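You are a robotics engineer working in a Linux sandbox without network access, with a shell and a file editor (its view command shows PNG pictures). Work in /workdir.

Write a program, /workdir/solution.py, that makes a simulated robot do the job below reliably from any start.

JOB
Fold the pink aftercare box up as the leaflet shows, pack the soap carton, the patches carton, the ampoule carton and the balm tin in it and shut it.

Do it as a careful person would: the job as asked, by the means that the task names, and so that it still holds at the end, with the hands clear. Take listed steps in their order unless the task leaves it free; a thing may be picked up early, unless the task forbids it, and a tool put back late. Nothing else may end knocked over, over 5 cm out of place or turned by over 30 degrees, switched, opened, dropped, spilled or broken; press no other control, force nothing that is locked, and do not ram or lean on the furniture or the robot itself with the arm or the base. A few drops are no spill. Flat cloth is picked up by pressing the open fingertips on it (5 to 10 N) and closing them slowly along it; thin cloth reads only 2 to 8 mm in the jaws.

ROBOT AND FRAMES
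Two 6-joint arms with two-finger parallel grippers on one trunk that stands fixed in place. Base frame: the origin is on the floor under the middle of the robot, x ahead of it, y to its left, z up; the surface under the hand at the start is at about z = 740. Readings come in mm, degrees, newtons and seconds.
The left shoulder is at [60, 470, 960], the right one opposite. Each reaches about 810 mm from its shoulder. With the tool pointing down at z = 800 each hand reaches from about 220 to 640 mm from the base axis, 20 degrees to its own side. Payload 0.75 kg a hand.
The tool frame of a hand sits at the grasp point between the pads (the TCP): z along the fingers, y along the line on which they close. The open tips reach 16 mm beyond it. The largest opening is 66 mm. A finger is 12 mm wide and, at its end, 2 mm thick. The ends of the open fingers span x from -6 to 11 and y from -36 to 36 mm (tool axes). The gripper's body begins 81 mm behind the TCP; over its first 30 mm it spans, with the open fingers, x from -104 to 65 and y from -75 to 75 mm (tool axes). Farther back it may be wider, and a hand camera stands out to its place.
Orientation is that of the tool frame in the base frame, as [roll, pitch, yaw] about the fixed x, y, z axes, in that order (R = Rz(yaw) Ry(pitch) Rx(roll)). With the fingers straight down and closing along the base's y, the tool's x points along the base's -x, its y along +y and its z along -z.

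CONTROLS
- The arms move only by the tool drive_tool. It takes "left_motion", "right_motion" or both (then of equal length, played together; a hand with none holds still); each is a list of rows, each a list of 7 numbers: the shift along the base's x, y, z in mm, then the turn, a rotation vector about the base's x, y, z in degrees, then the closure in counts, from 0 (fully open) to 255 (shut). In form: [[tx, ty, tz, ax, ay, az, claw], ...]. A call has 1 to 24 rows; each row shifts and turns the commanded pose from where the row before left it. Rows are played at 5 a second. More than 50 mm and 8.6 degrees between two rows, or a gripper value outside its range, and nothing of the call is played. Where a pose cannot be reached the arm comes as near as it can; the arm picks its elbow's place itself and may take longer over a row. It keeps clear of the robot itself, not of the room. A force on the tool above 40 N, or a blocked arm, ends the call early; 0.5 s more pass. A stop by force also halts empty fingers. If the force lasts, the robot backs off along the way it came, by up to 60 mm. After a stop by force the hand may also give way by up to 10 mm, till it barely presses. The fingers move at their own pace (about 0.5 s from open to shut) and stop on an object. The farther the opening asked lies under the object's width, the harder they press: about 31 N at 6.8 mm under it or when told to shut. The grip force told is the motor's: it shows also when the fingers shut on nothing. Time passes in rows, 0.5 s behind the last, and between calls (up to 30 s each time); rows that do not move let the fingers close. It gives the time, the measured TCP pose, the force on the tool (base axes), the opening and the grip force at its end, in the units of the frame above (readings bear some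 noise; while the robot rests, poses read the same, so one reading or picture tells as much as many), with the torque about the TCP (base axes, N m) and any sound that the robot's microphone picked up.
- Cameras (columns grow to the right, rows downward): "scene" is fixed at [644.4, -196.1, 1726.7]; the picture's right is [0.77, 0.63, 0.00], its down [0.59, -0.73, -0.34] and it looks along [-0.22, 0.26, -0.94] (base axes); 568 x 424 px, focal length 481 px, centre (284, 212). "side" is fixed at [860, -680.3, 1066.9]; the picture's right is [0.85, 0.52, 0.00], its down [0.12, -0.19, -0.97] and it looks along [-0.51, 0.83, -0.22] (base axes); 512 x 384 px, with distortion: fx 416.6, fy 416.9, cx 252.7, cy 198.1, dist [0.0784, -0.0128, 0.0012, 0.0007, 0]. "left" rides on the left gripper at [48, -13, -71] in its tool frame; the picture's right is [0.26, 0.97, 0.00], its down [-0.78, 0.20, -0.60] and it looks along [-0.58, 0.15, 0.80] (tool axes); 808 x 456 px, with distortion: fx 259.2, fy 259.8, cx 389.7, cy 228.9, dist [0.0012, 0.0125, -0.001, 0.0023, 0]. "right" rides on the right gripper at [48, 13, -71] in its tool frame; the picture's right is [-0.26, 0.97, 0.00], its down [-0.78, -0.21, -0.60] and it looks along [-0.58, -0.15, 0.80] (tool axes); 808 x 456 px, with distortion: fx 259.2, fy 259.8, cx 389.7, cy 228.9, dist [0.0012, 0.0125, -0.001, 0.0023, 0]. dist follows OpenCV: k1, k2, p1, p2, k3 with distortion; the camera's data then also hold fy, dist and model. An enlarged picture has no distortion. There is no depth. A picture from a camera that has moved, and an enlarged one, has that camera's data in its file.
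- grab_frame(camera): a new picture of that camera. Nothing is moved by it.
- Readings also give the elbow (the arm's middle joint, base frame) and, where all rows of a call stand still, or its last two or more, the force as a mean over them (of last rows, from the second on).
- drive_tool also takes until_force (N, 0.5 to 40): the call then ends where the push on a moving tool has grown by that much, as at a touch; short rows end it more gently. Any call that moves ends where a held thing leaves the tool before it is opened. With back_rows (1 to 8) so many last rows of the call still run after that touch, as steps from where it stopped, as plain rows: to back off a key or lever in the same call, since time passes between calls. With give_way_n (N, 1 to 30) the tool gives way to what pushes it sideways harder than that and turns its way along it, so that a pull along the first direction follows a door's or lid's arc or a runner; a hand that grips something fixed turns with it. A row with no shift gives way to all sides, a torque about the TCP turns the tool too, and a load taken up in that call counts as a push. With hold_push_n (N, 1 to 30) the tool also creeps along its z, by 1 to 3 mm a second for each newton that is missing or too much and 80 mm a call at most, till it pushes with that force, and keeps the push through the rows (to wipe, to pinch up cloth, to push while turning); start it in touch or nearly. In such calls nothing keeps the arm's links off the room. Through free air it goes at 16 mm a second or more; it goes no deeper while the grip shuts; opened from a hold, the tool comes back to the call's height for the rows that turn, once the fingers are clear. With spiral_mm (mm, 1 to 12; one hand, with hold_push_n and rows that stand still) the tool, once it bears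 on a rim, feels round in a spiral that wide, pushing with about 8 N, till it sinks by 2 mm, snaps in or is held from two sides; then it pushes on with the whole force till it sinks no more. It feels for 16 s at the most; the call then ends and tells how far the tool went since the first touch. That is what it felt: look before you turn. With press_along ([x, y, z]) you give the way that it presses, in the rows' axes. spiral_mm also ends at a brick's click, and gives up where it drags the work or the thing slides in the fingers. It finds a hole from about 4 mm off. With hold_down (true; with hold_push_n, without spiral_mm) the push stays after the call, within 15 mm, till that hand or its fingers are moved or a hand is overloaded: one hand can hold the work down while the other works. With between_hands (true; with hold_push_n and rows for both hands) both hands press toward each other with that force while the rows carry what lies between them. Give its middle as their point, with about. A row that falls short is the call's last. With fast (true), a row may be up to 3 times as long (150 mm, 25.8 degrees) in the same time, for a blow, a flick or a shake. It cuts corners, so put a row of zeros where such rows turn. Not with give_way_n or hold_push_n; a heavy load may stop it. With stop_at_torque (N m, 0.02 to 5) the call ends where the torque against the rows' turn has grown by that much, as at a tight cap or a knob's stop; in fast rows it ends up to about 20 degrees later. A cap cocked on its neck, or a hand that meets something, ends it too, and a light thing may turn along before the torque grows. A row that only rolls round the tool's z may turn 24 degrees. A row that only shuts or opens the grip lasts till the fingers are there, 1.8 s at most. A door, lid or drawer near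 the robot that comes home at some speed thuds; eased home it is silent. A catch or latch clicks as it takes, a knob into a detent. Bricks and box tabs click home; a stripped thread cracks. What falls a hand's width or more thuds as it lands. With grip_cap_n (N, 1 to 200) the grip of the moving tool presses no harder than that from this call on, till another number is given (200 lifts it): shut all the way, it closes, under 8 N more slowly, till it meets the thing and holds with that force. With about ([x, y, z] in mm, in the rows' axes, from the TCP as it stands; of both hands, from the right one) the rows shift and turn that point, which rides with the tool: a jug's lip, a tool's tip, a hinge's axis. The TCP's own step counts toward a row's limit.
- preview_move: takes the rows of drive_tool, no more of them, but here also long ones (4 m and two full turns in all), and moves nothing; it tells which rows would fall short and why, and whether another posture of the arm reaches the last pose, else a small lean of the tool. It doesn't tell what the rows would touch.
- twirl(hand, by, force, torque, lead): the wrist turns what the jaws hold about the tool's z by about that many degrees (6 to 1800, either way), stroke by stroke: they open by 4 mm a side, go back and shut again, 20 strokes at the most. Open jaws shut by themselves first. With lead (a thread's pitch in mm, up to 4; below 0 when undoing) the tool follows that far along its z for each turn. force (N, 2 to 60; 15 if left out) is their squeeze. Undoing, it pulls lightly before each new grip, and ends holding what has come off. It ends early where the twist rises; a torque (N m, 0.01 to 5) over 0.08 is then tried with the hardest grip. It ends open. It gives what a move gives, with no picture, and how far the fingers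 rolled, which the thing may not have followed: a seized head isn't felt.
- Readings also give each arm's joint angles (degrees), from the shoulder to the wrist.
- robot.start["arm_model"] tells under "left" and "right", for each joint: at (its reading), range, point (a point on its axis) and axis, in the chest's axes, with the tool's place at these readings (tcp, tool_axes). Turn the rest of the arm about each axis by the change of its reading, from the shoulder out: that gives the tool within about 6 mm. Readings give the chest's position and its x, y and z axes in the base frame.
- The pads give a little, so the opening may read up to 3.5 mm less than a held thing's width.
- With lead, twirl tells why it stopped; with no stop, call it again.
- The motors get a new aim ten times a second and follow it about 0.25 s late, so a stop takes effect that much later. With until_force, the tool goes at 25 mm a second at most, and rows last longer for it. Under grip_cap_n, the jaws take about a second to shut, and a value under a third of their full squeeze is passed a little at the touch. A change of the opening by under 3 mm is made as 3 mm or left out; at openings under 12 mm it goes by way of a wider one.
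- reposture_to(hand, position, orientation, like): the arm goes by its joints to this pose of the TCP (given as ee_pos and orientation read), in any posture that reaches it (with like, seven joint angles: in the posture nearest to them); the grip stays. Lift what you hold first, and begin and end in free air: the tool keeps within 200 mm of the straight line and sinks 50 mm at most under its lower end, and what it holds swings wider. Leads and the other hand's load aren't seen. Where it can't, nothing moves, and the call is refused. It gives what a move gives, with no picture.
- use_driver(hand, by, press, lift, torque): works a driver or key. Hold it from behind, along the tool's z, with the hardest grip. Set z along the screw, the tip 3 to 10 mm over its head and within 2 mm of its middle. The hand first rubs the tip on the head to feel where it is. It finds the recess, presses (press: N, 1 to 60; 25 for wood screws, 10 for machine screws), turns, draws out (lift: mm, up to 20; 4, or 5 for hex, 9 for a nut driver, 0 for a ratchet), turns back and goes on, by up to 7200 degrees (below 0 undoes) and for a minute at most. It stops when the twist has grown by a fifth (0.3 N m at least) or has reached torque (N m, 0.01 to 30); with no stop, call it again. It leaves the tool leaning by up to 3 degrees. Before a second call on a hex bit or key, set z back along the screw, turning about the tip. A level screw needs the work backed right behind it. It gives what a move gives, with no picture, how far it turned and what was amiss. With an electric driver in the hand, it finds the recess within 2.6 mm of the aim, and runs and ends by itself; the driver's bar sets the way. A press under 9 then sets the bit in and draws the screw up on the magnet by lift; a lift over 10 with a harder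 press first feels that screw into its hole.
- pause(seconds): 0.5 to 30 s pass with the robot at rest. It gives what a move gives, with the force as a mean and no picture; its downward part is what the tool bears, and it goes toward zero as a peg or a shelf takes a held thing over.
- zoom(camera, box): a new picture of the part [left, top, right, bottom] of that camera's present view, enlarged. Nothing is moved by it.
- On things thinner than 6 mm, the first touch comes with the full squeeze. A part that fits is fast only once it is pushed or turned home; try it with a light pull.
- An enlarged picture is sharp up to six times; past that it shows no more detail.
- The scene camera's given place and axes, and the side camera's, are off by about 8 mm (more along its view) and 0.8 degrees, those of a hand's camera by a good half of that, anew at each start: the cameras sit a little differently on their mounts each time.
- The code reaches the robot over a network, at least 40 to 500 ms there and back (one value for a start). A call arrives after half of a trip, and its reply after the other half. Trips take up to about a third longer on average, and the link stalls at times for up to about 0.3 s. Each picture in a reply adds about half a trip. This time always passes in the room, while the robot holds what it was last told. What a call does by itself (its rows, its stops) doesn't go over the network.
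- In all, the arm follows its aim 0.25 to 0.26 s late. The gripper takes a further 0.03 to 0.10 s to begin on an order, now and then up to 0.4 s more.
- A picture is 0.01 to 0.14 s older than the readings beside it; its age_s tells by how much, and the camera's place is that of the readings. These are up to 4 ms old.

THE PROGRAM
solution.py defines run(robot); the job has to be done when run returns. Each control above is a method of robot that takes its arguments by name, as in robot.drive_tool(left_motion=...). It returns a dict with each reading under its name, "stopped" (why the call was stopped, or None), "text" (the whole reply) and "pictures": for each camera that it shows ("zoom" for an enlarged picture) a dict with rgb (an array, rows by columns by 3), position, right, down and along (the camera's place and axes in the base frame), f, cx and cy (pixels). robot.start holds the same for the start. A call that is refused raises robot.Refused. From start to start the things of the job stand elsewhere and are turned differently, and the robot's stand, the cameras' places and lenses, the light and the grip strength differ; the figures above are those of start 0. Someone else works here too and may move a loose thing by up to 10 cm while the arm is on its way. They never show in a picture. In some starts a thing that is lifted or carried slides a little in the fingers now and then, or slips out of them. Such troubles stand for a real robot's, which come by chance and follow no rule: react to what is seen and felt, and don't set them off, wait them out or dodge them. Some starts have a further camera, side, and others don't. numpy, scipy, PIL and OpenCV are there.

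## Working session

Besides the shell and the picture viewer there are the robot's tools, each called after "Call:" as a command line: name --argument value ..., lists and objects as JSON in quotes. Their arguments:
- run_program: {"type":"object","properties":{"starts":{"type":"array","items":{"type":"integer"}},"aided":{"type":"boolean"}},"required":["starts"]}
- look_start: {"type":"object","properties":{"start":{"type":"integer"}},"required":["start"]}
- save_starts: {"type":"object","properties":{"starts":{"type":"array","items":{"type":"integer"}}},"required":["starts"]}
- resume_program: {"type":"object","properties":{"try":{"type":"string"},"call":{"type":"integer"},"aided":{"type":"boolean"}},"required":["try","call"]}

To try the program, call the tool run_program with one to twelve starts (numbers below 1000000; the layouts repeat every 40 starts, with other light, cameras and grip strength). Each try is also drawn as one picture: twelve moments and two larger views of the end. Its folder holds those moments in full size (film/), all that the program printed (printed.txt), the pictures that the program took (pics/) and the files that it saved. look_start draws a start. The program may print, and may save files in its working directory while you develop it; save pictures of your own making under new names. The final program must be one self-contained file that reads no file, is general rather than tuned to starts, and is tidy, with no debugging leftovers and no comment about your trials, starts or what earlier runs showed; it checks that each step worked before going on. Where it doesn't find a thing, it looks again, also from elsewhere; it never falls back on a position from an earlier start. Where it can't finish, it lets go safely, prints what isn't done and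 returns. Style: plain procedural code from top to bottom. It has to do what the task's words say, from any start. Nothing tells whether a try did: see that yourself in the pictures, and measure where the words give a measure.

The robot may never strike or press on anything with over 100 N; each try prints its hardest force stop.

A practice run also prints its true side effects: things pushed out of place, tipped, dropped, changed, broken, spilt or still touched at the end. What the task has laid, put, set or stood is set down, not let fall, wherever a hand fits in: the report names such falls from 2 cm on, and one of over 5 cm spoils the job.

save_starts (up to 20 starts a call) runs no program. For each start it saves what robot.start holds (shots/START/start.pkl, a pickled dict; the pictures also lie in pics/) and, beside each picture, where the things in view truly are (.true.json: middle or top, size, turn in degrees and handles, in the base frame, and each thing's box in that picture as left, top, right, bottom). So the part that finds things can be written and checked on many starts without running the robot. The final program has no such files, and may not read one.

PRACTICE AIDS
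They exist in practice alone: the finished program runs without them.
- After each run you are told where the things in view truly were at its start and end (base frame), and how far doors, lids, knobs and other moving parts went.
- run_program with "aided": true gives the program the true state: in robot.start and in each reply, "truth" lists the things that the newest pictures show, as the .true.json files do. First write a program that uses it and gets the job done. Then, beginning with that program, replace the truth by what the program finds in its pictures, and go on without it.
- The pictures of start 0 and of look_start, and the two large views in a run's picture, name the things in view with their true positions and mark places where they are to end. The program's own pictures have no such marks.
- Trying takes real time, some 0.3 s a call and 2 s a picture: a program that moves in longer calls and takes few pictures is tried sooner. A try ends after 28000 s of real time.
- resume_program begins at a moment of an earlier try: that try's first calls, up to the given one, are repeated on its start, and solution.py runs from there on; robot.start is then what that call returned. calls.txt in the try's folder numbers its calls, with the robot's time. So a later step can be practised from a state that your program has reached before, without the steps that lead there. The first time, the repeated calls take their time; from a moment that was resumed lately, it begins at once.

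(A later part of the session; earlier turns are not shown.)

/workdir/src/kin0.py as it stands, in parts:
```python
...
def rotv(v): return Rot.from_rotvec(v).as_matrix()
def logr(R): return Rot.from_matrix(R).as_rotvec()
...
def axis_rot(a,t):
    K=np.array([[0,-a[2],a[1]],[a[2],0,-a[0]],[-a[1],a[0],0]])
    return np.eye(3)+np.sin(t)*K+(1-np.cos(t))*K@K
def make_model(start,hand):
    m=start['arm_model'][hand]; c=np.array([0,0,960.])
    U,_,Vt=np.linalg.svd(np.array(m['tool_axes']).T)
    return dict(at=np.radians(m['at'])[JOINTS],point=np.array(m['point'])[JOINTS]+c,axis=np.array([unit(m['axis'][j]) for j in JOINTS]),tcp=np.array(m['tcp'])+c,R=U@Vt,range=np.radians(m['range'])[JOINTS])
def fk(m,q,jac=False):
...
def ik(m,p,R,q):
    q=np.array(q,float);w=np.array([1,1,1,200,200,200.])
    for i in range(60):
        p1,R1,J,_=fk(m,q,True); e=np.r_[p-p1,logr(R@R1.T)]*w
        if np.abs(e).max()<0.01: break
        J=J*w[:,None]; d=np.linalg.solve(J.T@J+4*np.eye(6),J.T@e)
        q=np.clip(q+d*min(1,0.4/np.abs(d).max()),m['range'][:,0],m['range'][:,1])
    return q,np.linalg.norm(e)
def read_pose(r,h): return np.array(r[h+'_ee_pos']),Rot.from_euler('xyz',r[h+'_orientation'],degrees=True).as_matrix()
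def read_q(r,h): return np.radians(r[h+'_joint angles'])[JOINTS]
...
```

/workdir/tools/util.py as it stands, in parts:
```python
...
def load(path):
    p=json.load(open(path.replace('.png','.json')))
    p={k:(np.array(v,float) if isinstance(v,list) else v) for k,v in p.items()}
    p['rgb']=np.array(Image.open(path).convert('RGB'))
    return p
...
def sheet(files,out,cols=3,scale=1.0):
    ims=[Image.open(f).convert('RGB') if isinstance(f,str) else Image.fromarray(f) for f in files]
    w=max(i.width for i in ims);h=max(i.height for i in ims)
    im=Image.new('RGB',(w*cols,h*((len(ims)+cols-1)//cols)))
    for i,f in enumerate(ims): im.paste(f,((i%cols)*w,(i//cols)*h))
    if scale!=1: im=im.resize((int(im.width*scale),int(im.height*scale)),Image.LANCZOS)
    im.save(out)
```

Call:
run_program --starts '[5,0,4]' --aided true

```text
start 5: the program ran to its end; ended at 93 s after 60 calls; force stops 0; side effects: none; picture: runs/007_start5/film.png
truly, at the start (base frame, mm): pink aftercare box middle [338.0, 89.0, 741.0], turned -21.0 degrees; soap carton middle [477.0, -87.0, 758.0], turned -48.0 degrees; pink aftercare box inside top [339.0, 91.0, 743.0], turned -21.0 degrees; patches carton middle [626.0, -88.0, 757.0], turned -48.0 degrees; ampoule carton middle [559.0, -13.0, 757.0], turned -48.0 degrees; balm tin middle [544.0, -161.0, 757.0], turned -48.0 degrees; pink aftercare box back wall middle [371.0, 176.0, 741.0], turned to -0.0 degrees (shut 90.0, open 0.0); pink aftercare box front wall middle [306.0, 3.0, 741.0], turned to -0.0 degrees (shut 90.0, open 0.0); pink aftercare box left side middle [233.0, 129.0, 741.0], turned to -0.0 degrees (shut 90.0, open 0.0); pink aftercare box right side middle [443.0, 50.0, 741.0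], turned to -0.0 degrees (shut 90.0, open 0.0); pink aftercare box left back ear middle [266.0, 215.0, 741.0], turned to 0.0 degrees (shut 90.0, open 0.0); pink aftercare box wall top middle [295.0, -24.0, 741.0], turned to -0.0 degrees (shut 90.0, open 0.0); pink aftercare box right back ear middle [475.0, 136.0, 741.0], turned to 0.0 degrees (shut 90.0, open 0.0); pink aftercare box left front ear middle [201.0, 42.0, 741.0], turned to -0.0 degrees (shut 90.0, open 0.0); pink aftercare box right front ear middle [410.0, -37.0, 741.0], turned to -0.0 degrees (shut 90.0, open 0.0); pink aftercare box inner wall middle [285.0, -51.0, 741.0], turned to -0.0 degrees (shut 90.0, open 0.0)
truly, at the end (base frame, mm): pink aftercare box middle [338.0, 89.0, 741.0], turned -21.0 degrees; soap carton middle [477.0, -87.0, 758.0], turned -48.0 degrees; pink aftercare box inside top [339.0, 91.0, 743.0], turned -21.0 degrees; patches carton middle [626.0, -88.0, 757.0], turned -48.0 degrees; ampoule carton middle [559.0, -13.0, 757.0], turned -48.0 degrees; balm tin middle [544.0, -161.0, 757.0], turned -48.0 degrees; pink aftercare box left lid wing middle [308.0, 296.0, 741.0], turned to 0.0 degrees (shut 90.0, open 0.0); pink aftercare box lid flap middle [431.0, 334.0, 741.0], turned to 0.0 degrees (shut 90.0, open 0.0); pink aftercare box lid middle [402.0, 257.0, 741.0], turned to -0.0 degrees (shut 90.0, open 0.0); pink aftercare box left back ear middle [266.0, 215.0, 741.0], turned to 0.0 degrees (shut 90.0, open 0.0); pink aftercare box back wall middle [371.0, 176.0, 741.0], turned to -0.0 degrees (shut 90.0, open 0.0); pink aftercare box right lid wing middle [497.0, 224.0, 741.0], turned to 0.0 degrees (shut 90.0, open 0.0); pink aftercare box left side middle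 [233.0, 129.0, 741.0], turned to -0.0 degrees (shut 90.0, open 0.0); box leaflet middle [659.0, 493.0, 873.0], turned -48.0 degrees; pink aftercare box right back ear middle [475.0, 136.0, 741.0], turned to 0.0 degrees (shut 90.0, open 0.0)
truly, parts that move: pink aftercare box back wall turns from 90 (shut) to 0 (open) degrees: -0 at the start, -0 to -0 on the way, -0 at the end; pink aftercare box front wall turns from 90 (shut) to 0 (open) degrees: -0 at the start, -0 to -0 on the way, -0 at the end; pink aftercare box left side turns from 90 (shut) to 0 (open) degrees: -0 at the start, -0 to -0 on the way, -0 at the end; pink aftercare box right side turns from 90 (shut) to 0 (open) degrees: -0 at the start, -0 to -0 on the way, -0 at the end; pink aftercare box left back ear turns from 90 (shut) to 0 (open) degrees: 0 at the start, 0 to 0 on the way, 0 at the end; pink aftercare box wall top turns from 90 (shut) to 0 (open) degrees: -0 at the start, -0 to -0 on the way, -0 at the end; pink aftercare box right back ear turns from 90 (shut) to 0 (open) degrees: 0 at the start, 0 to 0 on the way, 0 at the end; pink aftercare box left front ear turns from 90 (shut) to 0 (open) degrees: -0 at the start, -0 to -0 on the way, -0 at the end

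start 0: the program ran to its end; ended at 102 s after 60 calls; force stops 0; side effects: none; picture: runs/007_start0/film.png
truly, at the start (base frame, mm): pink aftercare box middle [360.0, 153.0, 741.0], turned -32.0 degrees; soap carton middle [454.0, -73.0, 758.0], turned -62.0 degrees; pink aftercare box inside top [361.0, 155.0, 743.0], turned -32.0 degrees; patches carton middle [599.0, -109.0, 757.0], turned -62.0 degrees; ampoule carton middle [551.0, -21.0, 757.0], turned -62.0 degrees; balm tin middle [502.0, -161.0, 757.0], turned -62.0 degrees; pink aftercare box inner wall middle [282.0, 26.0, 741.0], turned to -0.0 degrees (shut 90.0, open 0.0); pink aftercare box right front ear middle [407.0, 16.0, 741.0], turned to -0.0 degrees (shut 90.0, open 0.0); pink aftercare box wall top middle [297.0, 50.0, 741.0], turned to -0.0 degrees (shut 90.0, open 0.0); pink aftercare box front wall middle [312.0, 75.0, 741.0], turned to -0.0 degrees (shut 90.0, open 0.0); aftercare board middle [527.0, -91.0, 744.0], turned -62.0 degrees; pink aftercare box left front ear middle [216.0, 134.0, 741.0], turned to -0.0 degrees (shut 90.0, open 0.0); pink aftercare box left side middle [265.0, 212.0, 741.0], turned to -0.0 degrees (shut 90.0, open 0.0); pink aftercare box right side middle [456.0, 94.0, 741.0], turned to -0.0 degrees (shut 90.0, open 0.0); pink aftercare box left back ear middle [313.0, 290.0, 741.0], turned to 0.0 degrees (shut 90.0, open 0.0); pink aftercare box back wall middle [409.0, 232.0, 741.0], turned to -0.0 degrees (shut 90.0, open 0.0)
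truly, at the end (base frame, mm): pink aftercare box middle [360.0, 153.0, 741.0], turned -32.0 degrees; soap carton middle [454.0, -73.0, 758.0], turned -62.0 degrees; pink aftercare box inside top [361.0, 155.0, 743.0], turned -32.0 degrees; patches carton middle [599.0, -109.0, 757.0], turned -62.0 degrees; ampoule carton middle [551.0, -21.0, 757.0], turned -62.0 degrees; balm tin middle [502.0, -161.0, 757.0], turned -62.0 degrees; pink aftercare box left lid wing middle [370.0, 361.0, 741.0], turned to 0.0 degrees (shut 90.0, open 0.0); pink aftercare box left back ear middle [313.0, 290.0, 741.0], turned to 0.0 degrees (shut 90.0, open 0.0); pink aftercare box lid middle [455.0, 306.0, 741.0], turned to -0.0 degrees (shut 90.0, open 0.0); pink aftercare box left side middle [265.0, 212.0, 741.0], turned to -0.0 degrees (shut 90.0, open 0.0); pink aftercare box back wall middle [409.0, 232.0, 741.0], turned to -0.0 degrees (shut 90.0, open 0.0); pink aftercare box lid flap middle [498.0, 376.0, 741.0], turned to 0.0 degrees (shut 90.0, open 0.0); pink aftercare box left front ear middle [216.0, 134.0, 741.0], turned to -0.0 degrees (shut 90.0, open 0.0); pink aftercare box right lid wing middle [542.0, 255.0, 741.0], turned to 0.0 degrees (shut 90.0, open 0.0); pink aftercare box right back ear middle [504.0, 173.0, 741.0], turned to 0.0 degrees (shut 90.0, open 0.0); pink aftercare box front wall middle [312.0, 75.0, 741.0], turned to -0.0 degrees (shut 90.0, open 0.0)
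truly, parts that move: pink aftercare box inner wall turns from 90 (shut) to 0 (open) degrees: -0 at the start, -0 to -0 on the way, -0 at the end; pink aftercare box right front ear turns from 90 (shut) to 0 (open) degrees: -0 at the start, -0 to -0 on the way, -0 at the end; pink aftercare box wall top turns from 90 (shut) to 0 (open) degrees: -0 at the start, -0 to -0 on the way, -0 at the end; pink aftercare box front wall turns from 90 (shut) to 0 (open) degrees: -0 at the start, -0 to -0 on the way, -0 at the end; pink aftercare box left front ear turns from 90 (shut) to 0 (open) degrees: -0 at the start, -0 to -0 on the way, -0 at the end; pink aftercare box left side turns from 90 (shut) to 0 (open) degrees: -0 at the start, -0 to -0 on the way, -0 at the end; pink aftercare box right side turns from 90 (shut) to 0 (open) degrees: -0 at the start, -0 to -0 on the way, -0 at the end; pink aftercare box left back ear turns from 90 (shut) to 0 (open) degrees: 0 at the start, 0 to 0 on the way, 0 at the end

start 4: the program ran to its end; ended at 97 s after 60 calls; force stops 0; side effects: none; picture: runs/007_start4/film.png
truly, at the start (base frame, mm): pink aftercare box middle [357.0, 155.0, 741.0], turned -40.0 degrees; soap carton middle [477.0, -90.0, 758.0], turned -49.0 degrees; pink aftercare box inside top [358.0, 156.0, 743.0], turned -40.0 degrees; patches carton middle [626.0, -93.0, 757.0], turned -49.0 degrees; ampoule carton middle [560.0, -18.0, 757.0], turned -49.0 degrees; balm tin middle [543.0, -165.0, 757.0], turned -49.0 degrees; pink aftercare box right front ear middle [383.0, 12.0, 741.0], turned to -0.0 degrees (shut 90.0, open 0.0); pink aftercare box inner wall middle [260.0, 41.0, 741.0], turned to -0.0 degrees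 (shut 90.0, open 0.0); pink aftercare box wall top middle [278.0, 62.0, 741.0], turned to -0.0 degrees (shut 90.0, open 0.0); pink aftercare box front wall middle [297.0, 85.0, 741.0], turned to -0.0 degrees (shut 90.0, open 0.0); aftercare board middle [552.0, -92.0, 744.0], turned -49.0 degrees; pink aftercare box back wall middle [416.0, 226.0, 741.0], turned to -0.0 degrees (shut 90.0, open 0.0); pink aftercare box right side middle [442.0, 83.0, 741.0], turned to -0.0 degrees (shut 90.0, open 0.0); pink aftercare box left back ear middle [330.0, 297.0, 741.0], turned to 0.0 degrees (shut 90.0, open 0.0); pink aftercare box left side middle [271.0, 227.0, 741.0], turned to -0.0 degrees (shut 90.0, open 0.0); pink aftercare box lid middle [472.0, 292.0, 741.0], turned to -0.0 degrees (shut 90.0, open 0.0)
truly, at the end (base frame, mm): pink aftercare box middle [357.0, 155.0, 741.0], turned -40.0 degrees; soap carton middle [477.0, -90.0, 758.0], turned -49.0 degrees; pink aftercare box inside top [358.0, 156.0, 743.0], turned -40.0 degrees; patches carton middle [626.0, -93.0, 757.0], turned -49.0 degrees; ampoule carton middle [560.0, -18.0, 757.0], turned -49.0 degrees; balm tin middle [543.0, -165.0, 757.0], turned -49.0 degrees; pink aftercare box left lid wing middle [397.0, 360.0, 741.0], turned to 0.0 degrees (shut 90.0, open 0.0); pink aftercare box left back ear middle [330.0, 297.0, 741.0], turned to 0.0 degrees (shut 90.0, open 0.0); pink aftercare box left side middle [271.0, 227.0, 741.0], turned to -0.0 degrees (shut 90.0, open 0.0); pink aftercare box lid middle [472.0, 292.0, 741.0], turned to -0.0 degrees (shut 90.0, open 0.0); pink aftercare box back wall middle [416.0, 226.0, 741.0], turned to -0.0 degrees (shut 90.0, open 0.0); pink aftercare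 box lid flap middle [525.0, 355.0, 741.0], turned to 0.0 degrees (shut 90.0, open 0.0); pink aftercare box left front ear middle [211.0, 157.0, 741.0], turned to -0.0 degrees (shut 90.0, open 0.0); pink aftercare box right lid wing middle [551.0, 229.0, 741.0], turned to 0.0 degrees (shut 90.0, open 0.0); box leaflet middle [677.0, 467.0, 873.0], turned -41.0 degrees; pink aftercare box front wall middle [297.0, 85.0, 741.0], turned to -0.0 degrees (shut 90.0, open 0.0)
truly, parts that move: pink aftercare box right front ear turns from 90 (shut) to 0 (open) degrees: -0 at the start, -0 to -0 on the way, -0 at the end; pink aftercare box inner wall turns from 90 (shut) to 0 (open) degrees: -0 at the start, -0 to -0 on the way, -0 at the end; pink aftercare box wall top turns from 90 (shut) to 0 (open) degrees: -0 at the start, -0 to -0 on the way, -0 at the end; pink aftercare box front wall turns from 90 (shut) to 0 (open) degrees: -0 at the start, -0 to -0 on the way, -0 at the end; pink aftercare box back wall turns from 90 (shut) to 0 (open) degrees: -0 at the start, -0 to -0 on the way, -0 at the end; pink aftercare box right side turns from 90 (shut) to 0 (open) degrees: -0 at the start, -0 to -0 on the way, -0 at the end; pink aftercare box left back ear turns from 90 (shut) to 0 (open) degrees: 0 at the start, 0 to 0 on the way, 0 at the end; pink aftercare box left side turns from 90 (shut) to 0 (open) degrees: -0 at the start, -0 to -0 on the way, -0 at the end
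```

```bash
cd /workdir; ls runs/007_start5; python3 -c "
import sys; sys.path.insert(0,'tools')
from util import *
import glob
fs=sorted(glob.glob('runs/007_start5/pics/0*_left.png'))[1:4]+sorted(glob.glob('runs/007_start5/pics/0*_right.png'))[1:4]
sheet(fs,'/tmp/a.png',2)"
```

```text
calls.txt
film
film.png
log.pkl
pics
printed.txt
solution.py
```

View /tmp/a.png

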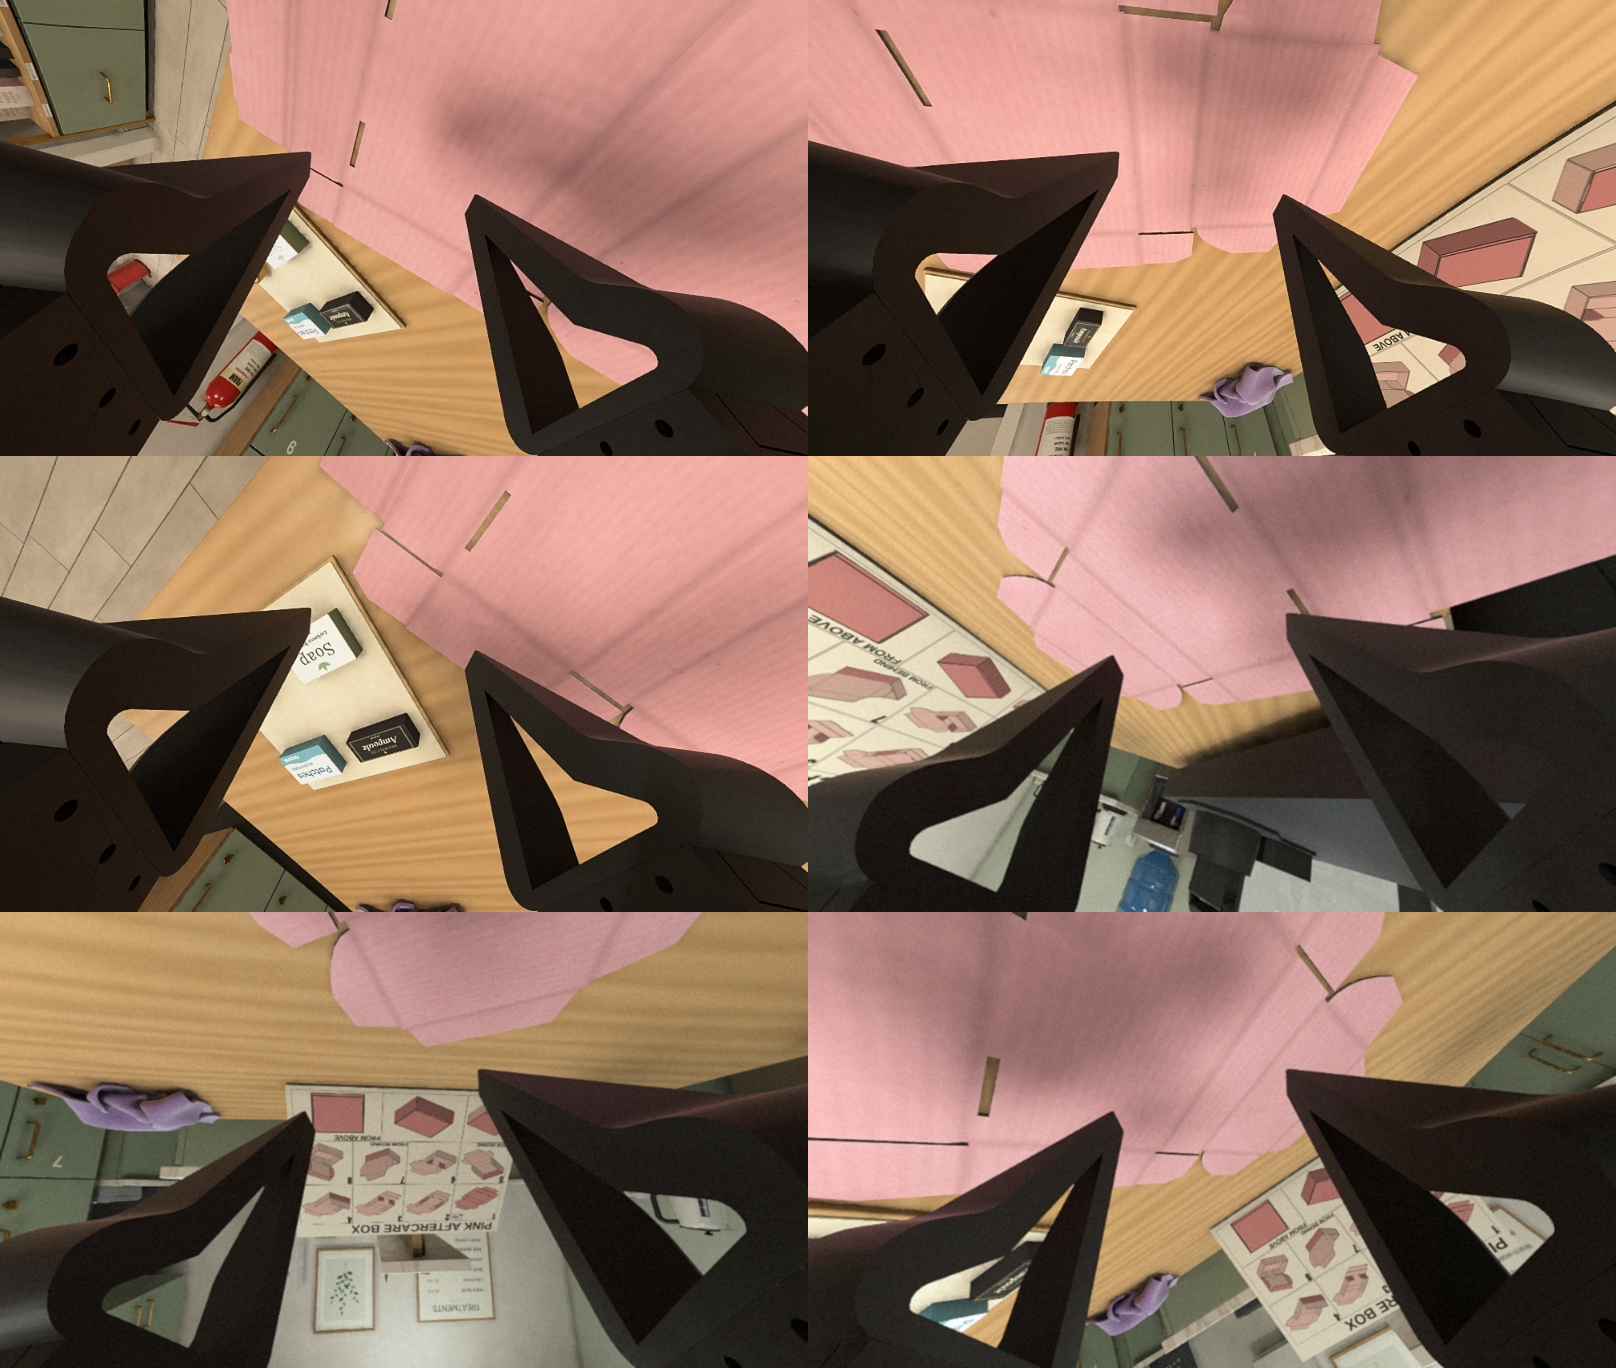

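```bash
cd /workdir; cat > /tmp/a.py <<'E'
import sys; sys.path[:0]=['tools','src']
from util import *; from kin0 import *
np.set_printoptions(precision=2,suppress=True,linewidth=200)
im=np.array(Image.open('/tmp/blank.png')).astype(float)+4
k=np.log(im[...,0])+np.log(im[...,2])-2*np.log(im[...,1])
m=((k>0.1)&(im[...,0]>110)).astype(np.uint8)
cs,h=cv2.findContours(m,cv2.RETR_CCOMP,cv2.CHAIN_APPROX_NONE)
cs=sorted(cs,key=cv2.contourArea)[::-1][:3]
a=np.radians(0.72); R=np.array([[np.cos(a),-np.sin(a)],[np.sin(a),np.cos(a)]])
for c in cs:
    p=cv2.approxPolyDP(c,1.3,True)[:,0].astype(float)
    p=(p-[553.5,911.5])*[1,-1]/3/1.003@R
    print(' '.join(f'({x:.1f},{y:.1f})' for x,y in p))
for s in (5,0):
  S,log=pickle.load(open(f'runs/007_start{s}/log.pkl','rb'))
  for h in ('left','right'):
    M=make_model(S,h); qp=None; print(s,h)
    for d in log:
        if d['hand']!=h or d['tag']=='pic': continue
        q=read_q(d,h); p,R=read_pose(d,h); pf,Rf=fk(M,q)
        qc,e=ik(M,*d['cmd'][h],q)
        if qp is not None and (s==5 or h=='left'): print(np.degrees(q).round(),'err',np.degrees(q-qc),'dq',np.degrees(qc-qp).round(),'fk',round(np.linalg.norm(pf-p),1))
        qp=qc
E
python3 /tmp/a.py
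```

```text
(65.9,283.8) (-63.1,283.5) (-64.4,280.8) (-74.9,242.1) (-75.9,241.1) (-79.9,240.8) (-80.6,240.1) (-81.0,234.2) (-122.7,216.7) (-122.7,193.8) (-119.0,194.4) (-115.4,194.1) (-111.8,191.7) (-102.1,164.3) (-102.3,153.0) (-107.1,141.8) (-98.2,131.7) (-89.3,125.9) (-81.7,124.2) (-81.4,119.2) (-82.4,118.2) (-84.8,118.2) (-85.4,117.6) (-85.4,67.4) (-87.1,63.7) (-88.4,63.8) (-89.1,64.8) (-88.7,121.3) (-123.6,121.4) (-127.0,115.8) (-133.8,101.2) (-134.0,64.3) (-135.6,63.4) (-136.0,61.0) (-136.7,-22.0) (-136.6,-63.6) (-135.2,-63.9) (-134.6,-65.6) (-135.1,-102.8) (-125.3,-122.2) (-90.1,-122.7) (-89.7,-64.2) (-87.1,-64.2) (-86.8,-68.5) (-88.2,-72.2) (-88.4,-117.4) (-87.7,-118.7) (-84.1,-118.4) (-83.1,-148.4) (-82.0,-161.0) (-81.8,-172.3) (-81.1,-172.6) (-67.1,-172.5) (-66.2,-172.8) (-63.9,-175.8) (-34.0,-175.9) (-31.3,-172.9) (27.9,-173.0) (30.5,-176.0) (60.8,-176.1) (63.1,-173.1) (78.1,-173.3) (79.6,-158.7) (79.8,-145.4) (80.4,-145.1) (81.8,-118.9) (86.1,-119.2) (85.6,-107.9) (86.3,-72.0) (85.1,-68.4) (86.1,-64.1) (86.8,-64.7) (87.4,-64.1) (88.4,-64.4) (87.8,-91.7) (88.0,-122.9) (123.3,-123.0) (133.1,-103.5) (133.6,-64.7) (134.3,-64.3) (134.6,-65.0) (136.0,-64.0) (135.3,-63.0) (135.7,-59.4) (135.1,-56.0) (135.7,-55.4) (135.1,-53.0) (135.8,-49.1) (136.6,63.3) (134.6,64.3) (134.7,102.2) (125.7,120.6) (124.3,121.9) (89.8,121.7) (89.0,64.2) (87.1,63.9) (86.7,66.2) (85.8,66.6) (86.1,118.1) (83.7,118.4) (82.5,121.1) (82.8,124.4) (90.2,126.0) (99.2,131.9) (107.0,140.4) (116.8,155.6) (124.6,171.1) (125.2,216.3) (124.5,218.0) (84.2,234.1) (83.6,237.1) (83.9,239.7) (82.3,241.4) (78.6,241.5) (77.3,242.8) (69.1,274.5)
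(64.6,-57.8) (64.5,-61.8) (63.9,-62.5) (28.0,-62.0) (28.0,-58.0) (30.0,-57.4)
(-29.5,-61.3) (-30.9,-62.6) (-66.4,-61.8) (-66.4,-57.8) (-65.4,-57.2) (-49.4,-57.7) (-30.1,-57.3)
5 left
[ 46.  26. 102.  27.  38.  13.] err [-0.25  0.48  1.01 -0.04  0.33  0.12] dq [ 31.  46. -12.  27. -50.  -3.] fk 0.5
[ 51.  16. 107. -13.  59.  29.] err [-0.33  1.58 -0.29  0.32  0.12 -0.13] dq [  4. -11.   6. -40.  21.  16.] fk 0.5
[50. 53. 42. 11. 79. 47.] err [ 0.2   0.49  1.15 -0.44 -0.17 -0.23] dq [ -1.  38. -66.  24.  20.  18.] fk 0.5
[ 56.  30.  79.  -8.  55. -46.] err [-0.34  2.1  -0.23  0.11  0.34  0.58] dq [  6. -24.  38. -20. -24. -94.] fk 0.4
[ 44.  17. 103.   0.  36. -65.] err [ 0.07  1.76 -0.09 -0.1   0.31  0.09] dq [-12. -13.  24.   9. -19. -18.] fk 0.5
[ 32.  14. 108.  35.  40.  -7.] err [ 0.24  1.69 -0.31 -0.54  0.2  -0.12] dq [-13.  -3.   6.  35.   4.  58.] fk 0.3
[ 48.  25.  98. -16.  54.  84.] err [-0.23  0.68  0.65  0.12  0.21 -0.29] dq [ 17.  12. -12. -52.  14.  91.] fk 0.7
[ 51.  11. 113.  21.  25.  11.] err [ 0.01  1.62 -0.17 -0.1   0.3   0.14] dq [  3. -15.  16.  38. -29. -73.] fk 0.6
[ 42.  16. 100.  -2.  47. -42.] err [ 0.18  0.36  1.04  0.1  -0.06  0.32] dq [ -9.   6. -14. -24.  22. -53.] fk 0.5
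[51. 46. 50.  9. 75. 24.] err [-0.24  0.57  1.16 -0.36 -0.07 -0.44] dq [  9.  30. -50.  11.  28.  67.] fk 0.3
[ 51.  28. 104.  25.  31.  -1.] err [ 0.17  1.99 -0.42 -0.77  0.64  0.84] dq [ -0. -19.  55.  16. -45. -27.] fk 0.4
[ 54.  13. 113. -29.  34.  76.] err [-0.33  1.67 -0.17  0.23  0.02 -0.28] dq [  4. -14.   9. -54.   4.  79.] fk 0.5
[ 46.  17. 100.   7.  59.  19.] err [ 0.15  0.43  0.92 -0.09  0.12  0.09] dq [ -9.   5. -14.  36.  25. -58.] fk 0.5
[ 47.  13. 111.  13.  27. -34.] err [ 0.2   1.58 -0.09 -0.49  0.17  0.67] dq [  1.  -6.  11.   6. -32. -53.] fk 0.6
[ 16. -20. 114.   0.  88.  16.] err [ 0.05  1.06  0.64 -0.02  0.25 -0.41] dq [-31. -32.   2. -13.  61.  50.] fk 0.4
5 right
[ 58.  32.  89.  15.  33. -88.] err [-0.24  0.53  0.65 -0.19  0.41  0.19] dq [  42.   52.  -25.   16.  -55. -104.] fk 0.2
[ 64.  55.  44. -15.  41.   5.] err [-0.29  0.59  0.82  0.63  0.33 -0.72] dq [  6.  22. -45. -31.   7.  94.] fk 0.6
[63. 42. 76.  9. 32. 28.] err [ 0.25  2.12  0.04 -0.44  0.52  0.13] dq [ -1. -14.  32.  24.  -9.  21.] fk 0.3
[ 59.  49.  64.  -2.  33. -56.] err [0.17 0.4  1.22 0.18 0.05 0.16] dq [ -4.   8. -13. -11.   1. -83.] fk 0.1
[61. 52. 58. 24. 38.  3.] err [-0.33  0.78  0.27  0.02  0.32 -0.95] dq [ 3.  3. -5. 26.  5. 60.] fk 0.4
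[ 63.  50.  61.  -6.  47. -42.] err [-0.39  2.17  0.07  0.73  0.28 -0.3 ] dq [  1.  -3.   3. -31.   9. -45.] fk 0.7
[60. 63. 27. 15. 54. 36.] err [ 0.24  0.12  1.86 -0.14 -0.2  -0.43] dq [ -3.  15. -36.  21.   7.  78.] fk 0.5
[68. 59. 41.  1. 42. 73.] err [-0.09  2.03  0.86  0.41  0.12 -0.77] dq [  8.  -6.  15. -14. -13.  37.] fk 0.5
[ 62.  35.  81. -17.  21. -46.] err [ 0.03  2.    0.13  0.81  0.26 -0.82] dq [  -6.  -24.   41.  -19.  -22. -118.] fk 0.5
[46. 39. 78. 23. 42. 18.] err [ 0.19  0.42  0.06 -0.54  0.13 -0.15] dq [-16.   6.  -3.  42.  22.  63.] fk 0.3
[54. 42. 61. 28. 53. 44.] err [-0.03  0.84  0.27 -0.43  0.47 -0.02] dq [  8.   3. -17.   5.  11.  26.] fk 0.4
[ 60.  48.  66. -22.  36.  82.] err [-0.07  0.76 -0.04  0.09  0.81 -0.18] dq [  6.   6.   5. -51. -18.  38.] fk 0.4
[ 49.  30.  91.  41.  35. -82.] err [ 0.24  1.85  0.29 -0.32  0.41  0.87] dq [ -12.  -19.   25.   63.   -0. -165.] fk 0.7
[59. 42. 72. 14. 25. -1.] err [-0.25  0.41  1.   -0.54  0.06  0.28] dq [ 10.  13. -20. -27. -10.  81.] fk 0.6
[ 17. -20. 114.   0.  88.  17.] err [ 0.45  0.46  0.83 -0.01  0.16  0.59] dq [-43. -62.  41. -14.  63.  18.] fk 0.3
0 left
[ 39.  21. 110.  28.  37.  11.] err [-0.34  0.    1.03 -0.16  0.52  0.4 ] dq [ 23.  41.  -4.  28. -51.  -5.] fk 0.4
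[ 42.  11. 114. -15.  55.  31.] err [-0.28  1.49 -0.17 -0.01 -0.01 -0.36] dq [  3. -11.   6. -43.  18.  20.] fk 0.5
[44. 42. 61. 10. 71. 46.] err [-0.25 -0.17  2.   -0.19 -0.52 -0.37] dq [  2.  33. -55.  25.  17.  15.] fk 0.6
[ 50.  24.  90. -10.  50. -45.] err [-0.34  2.03 -0.29  0.34  0.4   0.08] dq [  6. -21.  31. -20. -21. -91.] fk 0.4
[ 36.  13. 109.   4.  35. -69.] err [-0.01  1.25  0.08 -0.61  0.54  0.61] dq [-15. -10.  18.  15. -16. -25.] fk 0.3
[ 22.  12. 111.  35.  43.  -8.] err [ 0.16  1.75 -0.27 -0.15  0.2  -0.62] dq [-13.  -1.   2.  30.   8.  62.] fk 0.2
[ 40.  20. 106. -18.  49.  86.] err [-0.28  0.31  1.18  0.22 -0.51 -0.35] dq [ 18.  10.  -7. -53.   7.  94.] fk 0.5
[ 42.   6. 120.  28.  25.   4.] err [ 0.12  1.28  0.02  0.24  0.16 -0.17] dq [  2. -16.  16.  46. -25. -83.] fk 0.3
[ 35.  12. 105.  -6.  45. -39.] err [0.24 0.35 0.91 0.07 0.2  0.54] dq [ -8.   8. -16. -33.  20. -44.] fk 0.5
[45. 37. 66. 10. 69. 23.] err [-0.11  0.33  1.54  0.04 -0.38 -0.5 ] dq [ 10.  25. -40.  15.  24.  63.] fk 0.8
[ 43.  22. 112.  29.  30.  -6.] err [ 0.52  1.35 -0.05 -0.75  0.3   1.03] dq [ -2. -15.  48.  20. -40. -31.] fk 0.3
[ 47.   7. 121. -30.  30.  80.] err [-0.21  1.19  0.09  0.56  0.19 -0.82] dq [  4. -15.   9. -61.   1.  88.] fk 0.4
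[ 37.  12. 107.   7.  58.  18.] err [ 0.05  0.22  1.13 -0.02  0.   -0.06] dq [-10.   6. -15.  38.  27. -62.] fk 0.2
[ 40.   8. 117.  12.  26. -34.] err [ 0.11  1.61 -0.29 -0.71  0.55  0.77] dq [  2.  -6.  12.   6. -32. -53.] fk 0.2
[ 17. -20. 113.  -0.  88.  16.] err [ 0.45  0.98  0.53 -0.11  0.36 -0.  ] dq [-23. -27.  -5. -13.  62.  51.] fk 0.4
0 right
```

```bash
cd /workdir; cat > src/vis0.py <<'E'
import cv2
from scipy.ndimage import map_coordinates
HALF=[(0,-173),(29.5,-173),(32.3,-176),(62.3,-176),(65,-173),(80.0,-173),(83,-124.5),(83,-118.6),(87.3,-118.6),(87.3,-72),(86,-67),(86.3,-64),(88.9,-64),(88.9,-122.7),(124.3,-122.7),(134.2,-103),(134.2,-64),(136.2,-64),(136.2,64),(134.2,64),(134.2,102),(124.3,121.6),(89,121.6),(89,64),(86.3,64),(85.8,67),(85.8,118.2),(82.2,118.2),(82.2,124.3),(90,126),(98.7,131.8),(107,141),(116.3,155.6),(123.8,171.1),(123.8,217.2),(82.3,234.2),(82.3,241.2),(76.3,241.2),(64.7,283.7),(0,283.7)]
SLOT=[(29,-57.6),(65.3,-57.6),(65.3,-62.2),(29,-62.2),(29,-57.6)]
def flat_samples(step=4):
    P=[];N=[]
    for poly in (HALF,SLOT):
        for a,b in zip(poly[:-1],poly[1:]):
            a=np.array(a,float);b=np.array(b,float);L=np.linalg.norm(b-a)
            if L<8: continue
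            t=(b-a)/L;n=np.array([t[1],-t[0]])
            for s in np.linspace(2,L-2,int(L/step)+1):
                for m in (1,-1): P.append((a+t*s)*[m,1]);N.append(n*[m,1])
    return np.c_[P,np.full(len(P),2.5)],np.c_[N,np.zeros(len(N))]
def pinkness(rgb):
    l=np.log(cv2.GaussianBlur(rgb.astype(np.float32),(0,0),0.7)+12)
    return l[...,0]+l[...,2]-2*l[...,1]
def proj_cam(p,C):
    x=C[...,0]/C[...,2];y=C[...,1]/C[...,2]
    if 'dist' in p:
        k1,k2,p1,p2,k3=p['dist']; r2=x*x+y*y; g=1+k1*r2+k2*r2*r2+k3*r2**3
        x,y=x*g+2*p1*x*y+p2*(r2+2*x*x), y*g+p1*(r2+2*y*y)+2*p2*x*y
    return np.stack([p['f']*x+p['cx'],p.get('fy',p['f'])*y+p['cy']],-1)
def cam_axes(p):
    U,_,Vt=np.linalg.svd(np.array([p['right'],p['down'],p['along']]).T); return U@Vt
def fit_flat(p,R,t,radii=(40,25,15,8,5,3,3),draw=None):
    # camera pose (R,t) in the box frame
    P,N=flat_samples(); K=pinkness(p['rgb']); V=cv2.GaussianBlur(p['rgb'].max(2).astype(np.float32),(0,0),0.7); H,W=K.shape
    for rad in radii:
        C=(P-t)@R; ok=(C[:,2]>20)&(np.hypot(C[:,0],C[:,1])<2*C[:,2])
        uv=proj_cam(p,C); un=proj_cam(p,(P+N*0.5-t)@R)-uv; T=np.cross(N,[0,0,1]); ut=proj_cam(p,(P+T*0.5-t)@R)-uv
        n=np.c_[ut[:,1],-ut[:,0]]; n/=np.linalg.norm(n,axis=1)[:,None]; n*=np.sign((n*un).sum(1))[:,None]
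        ok&=(uv[:,0]>4)&(uv[:,0]<W-5)&(uv[:,1]>4)&(uv[:,1]<H-5)
        idx=np.where(ok)[0]; s=np.arange(-rad-2,rad+2.1,0.5)
        X=uv[idx,None]+n[idx,None]*s[:,None]
        k=map_coordinates(K,[X[...,1],X[...,0]],order=1,mode='nearest'); v=map_coordinates(V,[X[...,1],X[...,0]],order=1,mode='nearest')
        g=(k[:,:-4]-k[:,4:])*(k[:,:-4]>0.12)*(v[:,:-4]>90)*(k[:,4:]<0.08)*(v[:,4:]>60)
        j=np.argmax(g*(1-0.3*(s[2:-2]/rad)**2),1); gm=g[np.arange(len(j)),j]; good=gm>0.15
        w=np.exp(-0.5*((np.arange(g.shape[1])-j[:,None])/2.5)**2)*np.maximum(g,0)
        off=(w*s[2:-2]).sum(1)/(w.sum(1)+1e-9)
        idx=idx[good]; target=uv[idx]+n[idx]*off[good,None]; nn=n[idx]
        for it in range(4):
            def res(d): return ((proj_cam(p,(P[idx]-t-d[:3])@(rotv(d[3:]/200)@R))-target)*nn).sum(1)
            r=res(np.zeros(6)); J=np.array([(res(e*0.01)-r)/0.01 for e in np.eye(6)]).T
            wt=1/(1+(r/(rad/4))**2)
            A=J.T@(J*wt[:,None]); d=-np.linalg.solve(A+np.eye(6)*(rad/5)**2,J.T@(wt*r))
            t=t+d[:3];R=rotv(d[3:]/200)@R
    if draw:
        im=p['rgb'].copy()
        for u in uv[ok]: cv2.circle(im,(int(u[0]+.5),int(u[1]+.5)),1,(0,0,255),-1)
        for u in target: cv2.circle(im,(int(u[0]+.5),int(u[1]+.5)),0,(0,255,0),-1)
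        cv2.imwrite(draw,im[...,::-1])
    return R,t,len(idx),np.median(np.abs(r)),A
E
cat > /tmp/a.py <<'E'
import sys; sys.path[:0]=['tools','src']
exec(open('src/kin0.py').read()); exec(open('src/vis0.py').read())
np.set_printoptions(precision=1,suppress=True,linewidth=200)
out={}
for s in (5,0,4):
  S,log=pickle.load(open(f'runs/007_start{s}/log.pkl','rb'))
  b=[t for t in S['truth'] if t['name']=='pink aftercare box'][0]
  Rb=axis_rot([0,0,1],np.radians(b['yaw'])); tb=np.array(b['centre'][:2]+[740])
  for i,d in enumerate(log):
    if d['tag']!='pic': continue
    p=d['pic']; h=d['hand']; Rc=cam_axes(p); tc=p['position']; pt,Rt=read_pose(log[i-1],h)
    R,t,n,e,A=fit_flat(p,Rb.T@Rc,Rb.T@(tc-tb),draw=f'/tmp/f{s}_{i}.png')
    Rw=Rb@R; tw=Rb@t+tb; dR=Rw@Rc.T; tcp=tw+dR@(pt-tc)
    out.setdefault((s,h),[]).append((read_q(log[i-1],h),R,t,n,e,A,Rt.T@Rc,Rt.T@(tc-pt)))
    if s!=4: print(s,h,i,n,round(e,2),np.degrees(read_q(log[i-1],h)).round(),'rot',np.degrees(logr(dR)),'tool',np.degrees(Rt.T@logr(dR)),'tcp',tcp-pt,'sd',round(np.sqrt(np.linalg.inv(A).diagonal()).max(),1))
pickle.dump(out,open('/tmp/pnp.pkl','wb'))
E
python3 /tmp/a.py
```

```text
5 left 3 137 0.1 [ 46.  26. 102.  27.  38.  13.] rot [-0.7 -1.1 -1.8] tool [ 0.6 -0.4  2.1] tcp [-1.2  1.3  7.3] sd 1.0
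5 left 5 194 0.4 [ 51.  16. 107. -13.  59.  29.] rot [-0.7  1.  -2.6] tool [1.2 0.  2.6] tcp [-1.6 -2.9  5.8] sd 0.5
5 left 7 101 0.06 [50. 53. 42. 11. 79. 47.] rot [-0.5  0.6 -2.5] tool [0.3 1.1 2.3] tcp [ 0.6 -3.1  6.7] sd 3.3
5 left 9 123 0.19 [ 56.  30.  79.  -8.  55. -46.] rot [-0.4  0.1 -2.6] tool [ 0.2 -1.2  2.4] tcp [-4.4  1.2  4.8] sd 2.9
5 left 11 78 0.12 [ 44.  17. 103.   0.  36. -65.] rot [-0.2 -0.4 -2.5] tool [ 0.  -1.   2.3] tcp [-2.8  0.2  3.6] sd 4.0
5 left 13 148 0.13 [ 32.  14. 108.  35.  40.  -7.] rot [-0.2 -1.2 -1.6] tool [ 0.3 -0.3  2. ] tcp [-1.   2.1  7.3] sd 1.5
5 left 15 170 0.32 [ 48.  25.  98. -16.  54.  84.] rot [-0.3  0.1 -2.6] tool [0.9 0.2 2.5] tcp [-2.4 -3.1  4.4] sd 0.7
5 left 17 170 0.11 [ 51.  11. 113.  21.  25.  11.] rot [-0.1 -1.  -1.7] tool [ 0.4 -0.2  2. ] tcp [-2.   1.9  7. ] sd 1.4
5 left 19 121 0.08 [ 42.  16. 100.  -2.  47. -42.] rot [-0.4  0.5 -2.5] tool [ 1.  -0.9  2.2] tcp [-1.   0.7  5.3] sd 2.1
5 left 21 174 0.07 [51. 46. 50.  9. 75. 24.] rot [-0.4  0.8 -2.5] tool [0.9 1.  2.3] tcp [ 0.9 -2.8  6.9] sd 2.1
5 left 23 101 0.17 [ 51.  28. 104.  25.  31.  -1.] rot [-0.6 -0.8 -2.1] tool [ 0.6 -0.3  2.2] tcp [-0.7  1.1  6.6] sd 2.8
5 left 25 156 0.12 [ 54.  13. 113. -29.  34.  76.] rot [ 0.4  0.1 -2.3] tool [0.7 0.5 2.2] tcp [-2.5 -1.5  4.1] sd 1.5
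5 left 27 184 0.35 [ 46.  17. 100.   7.  59.  19.] rot [-1.  -0.2 -2.5] tool [ 0.9 -0.3  2.5] tcp [-0.5 -1.2  6.6] sd 0.5
5 left 29 144 0.12 [ 47.  13. 111.  13.  27. -34.] rot [-0.1 -0.8 -2.2] tool [ 0.4 -0.6  2.2] tcp [-2.3  1.8  4.6] sd 1.3
5 right 32 220 0.08 [ 58.  32.  89.  15.  33. -88.] rot [ 1.3  0.4 -2.2] tool [ 1.2 -0.3  2.3] tcp [ 0.5  0.1 -0.6] sd 0.7
5 right 34 136 0.09 [ 64.  55.  44. -15.  41.   5.] rot [ 2.1  0.7 -1.4] tool [-0.2 -1.2  2.3] tcp [-1.5 -1.6 -3. ] sd 1.6
5 right 36 211 0.41 [63. 42. 76.  9. 32. 28.] rot [ 1.2  0.7 -2.3] tool [-0.4 -0.9  2.5] tcp [-1.3 -0.3 -0.4] sd 0.4
5 right 38 175 0.09 [ 59.  49.  64.  -2.  33. -56.] rot [ 1.7  0.6 -1.7] tool [ 0.8 -0.8  2.2] tcp [ 0.4 -0.3 -1.2] sd 0.7
5 right 40 176 0.1 [61. 52. 58. 24. 38.  3.] rot [ 1.   0.6 -2.2] tool [-0.1 -1.3  2.2] tcp [ 0.3  0.1 -0.8] sd 0.5
5 right 42 189 0.38 [ 63.  50.  61.  -6.  47. -42.] rot [ 1.5  0.4 -1.8] tool [ 0.5 -0.9  2.2] tcp [-1.1 -0.8 -1. ] sd 0.9
5 right 44 119 0.07 [60. 63. 27. 15. 54. 36.] rot [ 1.6  1.  -1.5] tool [-1.2 -0.6  2. ] tcp [ 0.3 -1.  -1.8] sd 2.5
5 right 46 185 0.13 [68. 59. 41.  1. 42. 73.] rot [ 1.3  1.  -1.8] tool [-0.8 -0.2  2.3] tcp [-1.   0.5 -0.2] sd 0.5
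5 right 48 137 0.07 [ 62.  35.  81. -17.  21. -46.] rot [ 1.9  0.9 -1.5] tool [ 0.8 -0.6  2.3] tcp [-0.5  0.  -1.7] sd 1.5
5 right 50 137 0.08 [46. 39. 78. 23. 42. 18.] rot [ 1.1  0.1 -2.4] tool [-0.7 -1.2  2.2] tcp [-2.7 -0.4 -0.3] sd 0.7
5 right 52 202 0.34 [54. 42. 61. 28. 53. 44.] rot [ 1.   0.7 -2.2] tool [-1.2 -0.6  2.1] tcp [-2.  -0.4  0.4] sd 0.7
5 right 54 155 0.13 [ 60.  48.  66. -22.  36.  82.] rot [ 1.7  1.5 -1.7] tool [-0.6  0.7  2.7] tcp [-3.3  0.  -0.1] sd 1.2
5 right 56 251 0.09 [ 49.  30.  91.  41.  35. -82.] rot [ 1.   0.4 -2.4] tool [ 1.3 -0.7  2.2] tcp [ 0.5 -1.1 -1.3] sd 0.6
5 right 58 165 0.09 [59. 42. 72. 14. 25. -1.] rot [ 1.7  0.8 -1.7] tool [-0.3 -1.2  2.2] tcp [ 1.2 -1.1 -2.4] sd 1.5
0 left 3 144 0.16 [ 39.  21. 110.  28.  37.  11.] rot [-2.8  0.6  2.5] tool [ 2.6 -0.8 -2.5] tcp [5.5 3.1 3.9] sd 1.1
0 left 5 190 0.4 [ 42.  11. 114. -15.  55.  31.] rot [-2.5  2.4  1.8] tool [ 3.   1.7 -1.8] tcp [ 0.9 -1.7  0.3] sd 0.5
0 left 7 112 0.05 [44. 42. 61. 10. 71. 46.] rot [-3.2  1.4  0.8] tool [ 3.1  1.5 -0.9] tcp [-0.6  1.5  4.1] sd 2.3
0 left 9 96 0.03 [ 50.  24.  90. -10.  50. -45.] rot [-2.1  1.9  1.4] tool [ 1.4 -1.9 -2.2] tcp [-3.9 -2.2  0.9] sd 1.8
0 left 11 100 0.02 [ 36.  13. 109.   4.  35. -69.] rot [-2.3  0.9  2.3] tool [-0.2 -1.5 -3. ] tcp [-1.7 -0.9  4.6] sd 2.3
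0 left 13 107 0.01 [ 22.  12. 111.  35.  43.  -8.] rot [-2.4 -0.   2.6] tool [ 1.8 -1.6 -2.6] tcp [4.5 2.2 6.3] sd 4.4
0 left 15 179 0.34 [ 40.  20. 106. -18.  49.  86.] rot [-2.5  1.5  1.7] tool [ 0.7  2.6 -2.1] tcp [-1.4  3.4 -1.2] sd 0.6
0 left 17 79 0.01 [ 42.   6. 120.  28.  25.   4.] rot [-2.2  0.4  2.6] tool [ 1.1 -1.4 -2.9] tcp [4.8 1.3 1.8] sd 9.8
0 left 19 112 0.01 [ 35.  12. 105.  -6.  45. -39.] rot [-2.4  1.1  1.8] tool [ 1.2 -1.6 -2.6] tcp [-3.  -2.   3.7] sd 2.9
0 left 21 132 0.07 [45. 37. 66. 10. 69. 23.] rot [-2.5  2.3  0.9] tool [ 3.   1.1 -1.4] tcp [ 2.  -1.2  4.1] sd 3.4
0 left 23 121 0.02 [ 43.  22. 112.  29.  30.  -6.] rot [-2.   0.8  3. ] tool [ 1.3 -1.2 -3.2] tcp [4.8 1.7 5.3] sd 1.0
0 left 25 185 0.22 [ 47.   7. 121. -30.  30.  80.] rot [-2.1  1.8  2. ] tool [ 0.6  1.6 -2.9] tcp [ 1.4  5.6 -1. ] sd 0.6
0 left 27 236 0.48 [ 37.  12. 107.   7.  58.  18.] rot [-3.   1.8  1.4] tool [ 3.4  0.7 -1.6] tcp [ 3.8 -1.4  2.8] sd 0.6
0 left 29 162 0.02 [ 40.   8. 117.  12.  26. -34.] rot [-2.1  0.8  2.5] tool [ 0.3 -1.2 -3.1] tcp [1.2 1.2 5.4] sd 1.1
0 right 32 230 0.18 [ 60.  45.  66.  12.  43. -83.] rot [ 0.8 -0.1 -1.9] tool [1.1 0.3 1.7] tcp [-2.7 -3.6  3.8] sd 0.6
0 right 34 211 0.36 [63. 56. 47.  6. 46. 31.] rot [ 1.2  0.6 -1.7] tool [-0.6 -0.7  1.9] tcp [-4.8 -0.1  5.1] sd 0.7
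0 right 36 213 0.04 [ 53.  37.  85.  34.  21. -16.] rot [ 0.9  0.5 -1.9] tool [ 0.3 -1.   1.9] tcp [-4.3 -2.1  1.9] sd 0.8
0 right 38 128 0.02 [ 63.  47.  56. -11.  32. -52.] rot [ 1.4  0.6 -1.4] tool [ 0.8 -0.2  1.9] tcp [-4.6 -2.   1.3] sd 1.9
0 right 40 121 0.15 [49. 53. 53. 19. 53. 25.] rot [ 0.8  0.3 -2.1] tool [-0.4 -0.8  2.1] tcp [-5.3  0.5  5.5] sd 1.0
0 right 42 138 0.05 [63. 48. 72. -9. 22. 83.] rot [ 1.6  0.7 -1.1] tool [-1.1  0.1  1.7] tcp [-7.5  1.6  6.8] sd 0.8
0 right 44 264 0.08 [ 52.  42.  71.  34.  42. -73.] rot [ 0.2  0.1 -2.1] tool [1.2 0.1 1.7] tcp [-3.1 -4.   2.4] sd 0.5
0 right 46 191 0.06 [60. 60. 39.  9. 41.  5.] rot [ 1.3  0.7 -1.3] tool [-0.3 -0.9  1.7] tcp [-3.9 -1.1  2.7] sd 1.0
0 right 48 137 0.08 [ 58.  48.  61. -13.  44.  24.] rot [ 1.4  0.3 -1.3] tool [-0.5 -0.6  1.8] tcp [-6.8  3.4  2.6] sd 1.0
0 right 50 245 0.19 [ 62.  45.  62.   6.  45. -57.] rot [ 0.9  0.1 -1.7] tool [ 0.9 -0.2  1.7] tcp [-3.9 -2.9  3.1] sd 0.5
0 right 52 194 0.07 [52. 44. 64. 21. 40. 34.] rot [ 0.9 -0.  -1.7] tool [-0.5 -1.1  1.5] tcp [-6.8 -0.1  5.2] sd 0.7
0 right 54 209 0.14 [ 55.  65.  37.  29.  44. -74.] rot [ 0.5  0.4 -2. ] tool [1.1 0.1 1.8] tcp [-2.5 -4.8  2.6] sd 0.3
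0 right 56 210 0.18 [ 59.  60.  36.  -6.  64. -67.] rot [ 1.1 -0.3 -1.7] tool [1.  0.  1.8] tcp [-4.4 -1.5  4.3] sd 0.5
0 right 58 148 0.24 [58. 65. 30.  8. 54. 36.] rot [ 0.7  0.6 -2. ] tool [-0.1 -0.6  2.1] tcp [-6.8  2.2  7.4] sd 0.8
numpy/_core/fromnumeric.py:3860: RuntimeWarning: Mean of empty slice.
  return _methods._mean(a, axis=axis, dtype=dtype,
numpy/_core/_methods.py:144: RuntimeWarning: invalid value encountered in scalar divide
  ret = ret.dtype.type(ret / rcount)
```

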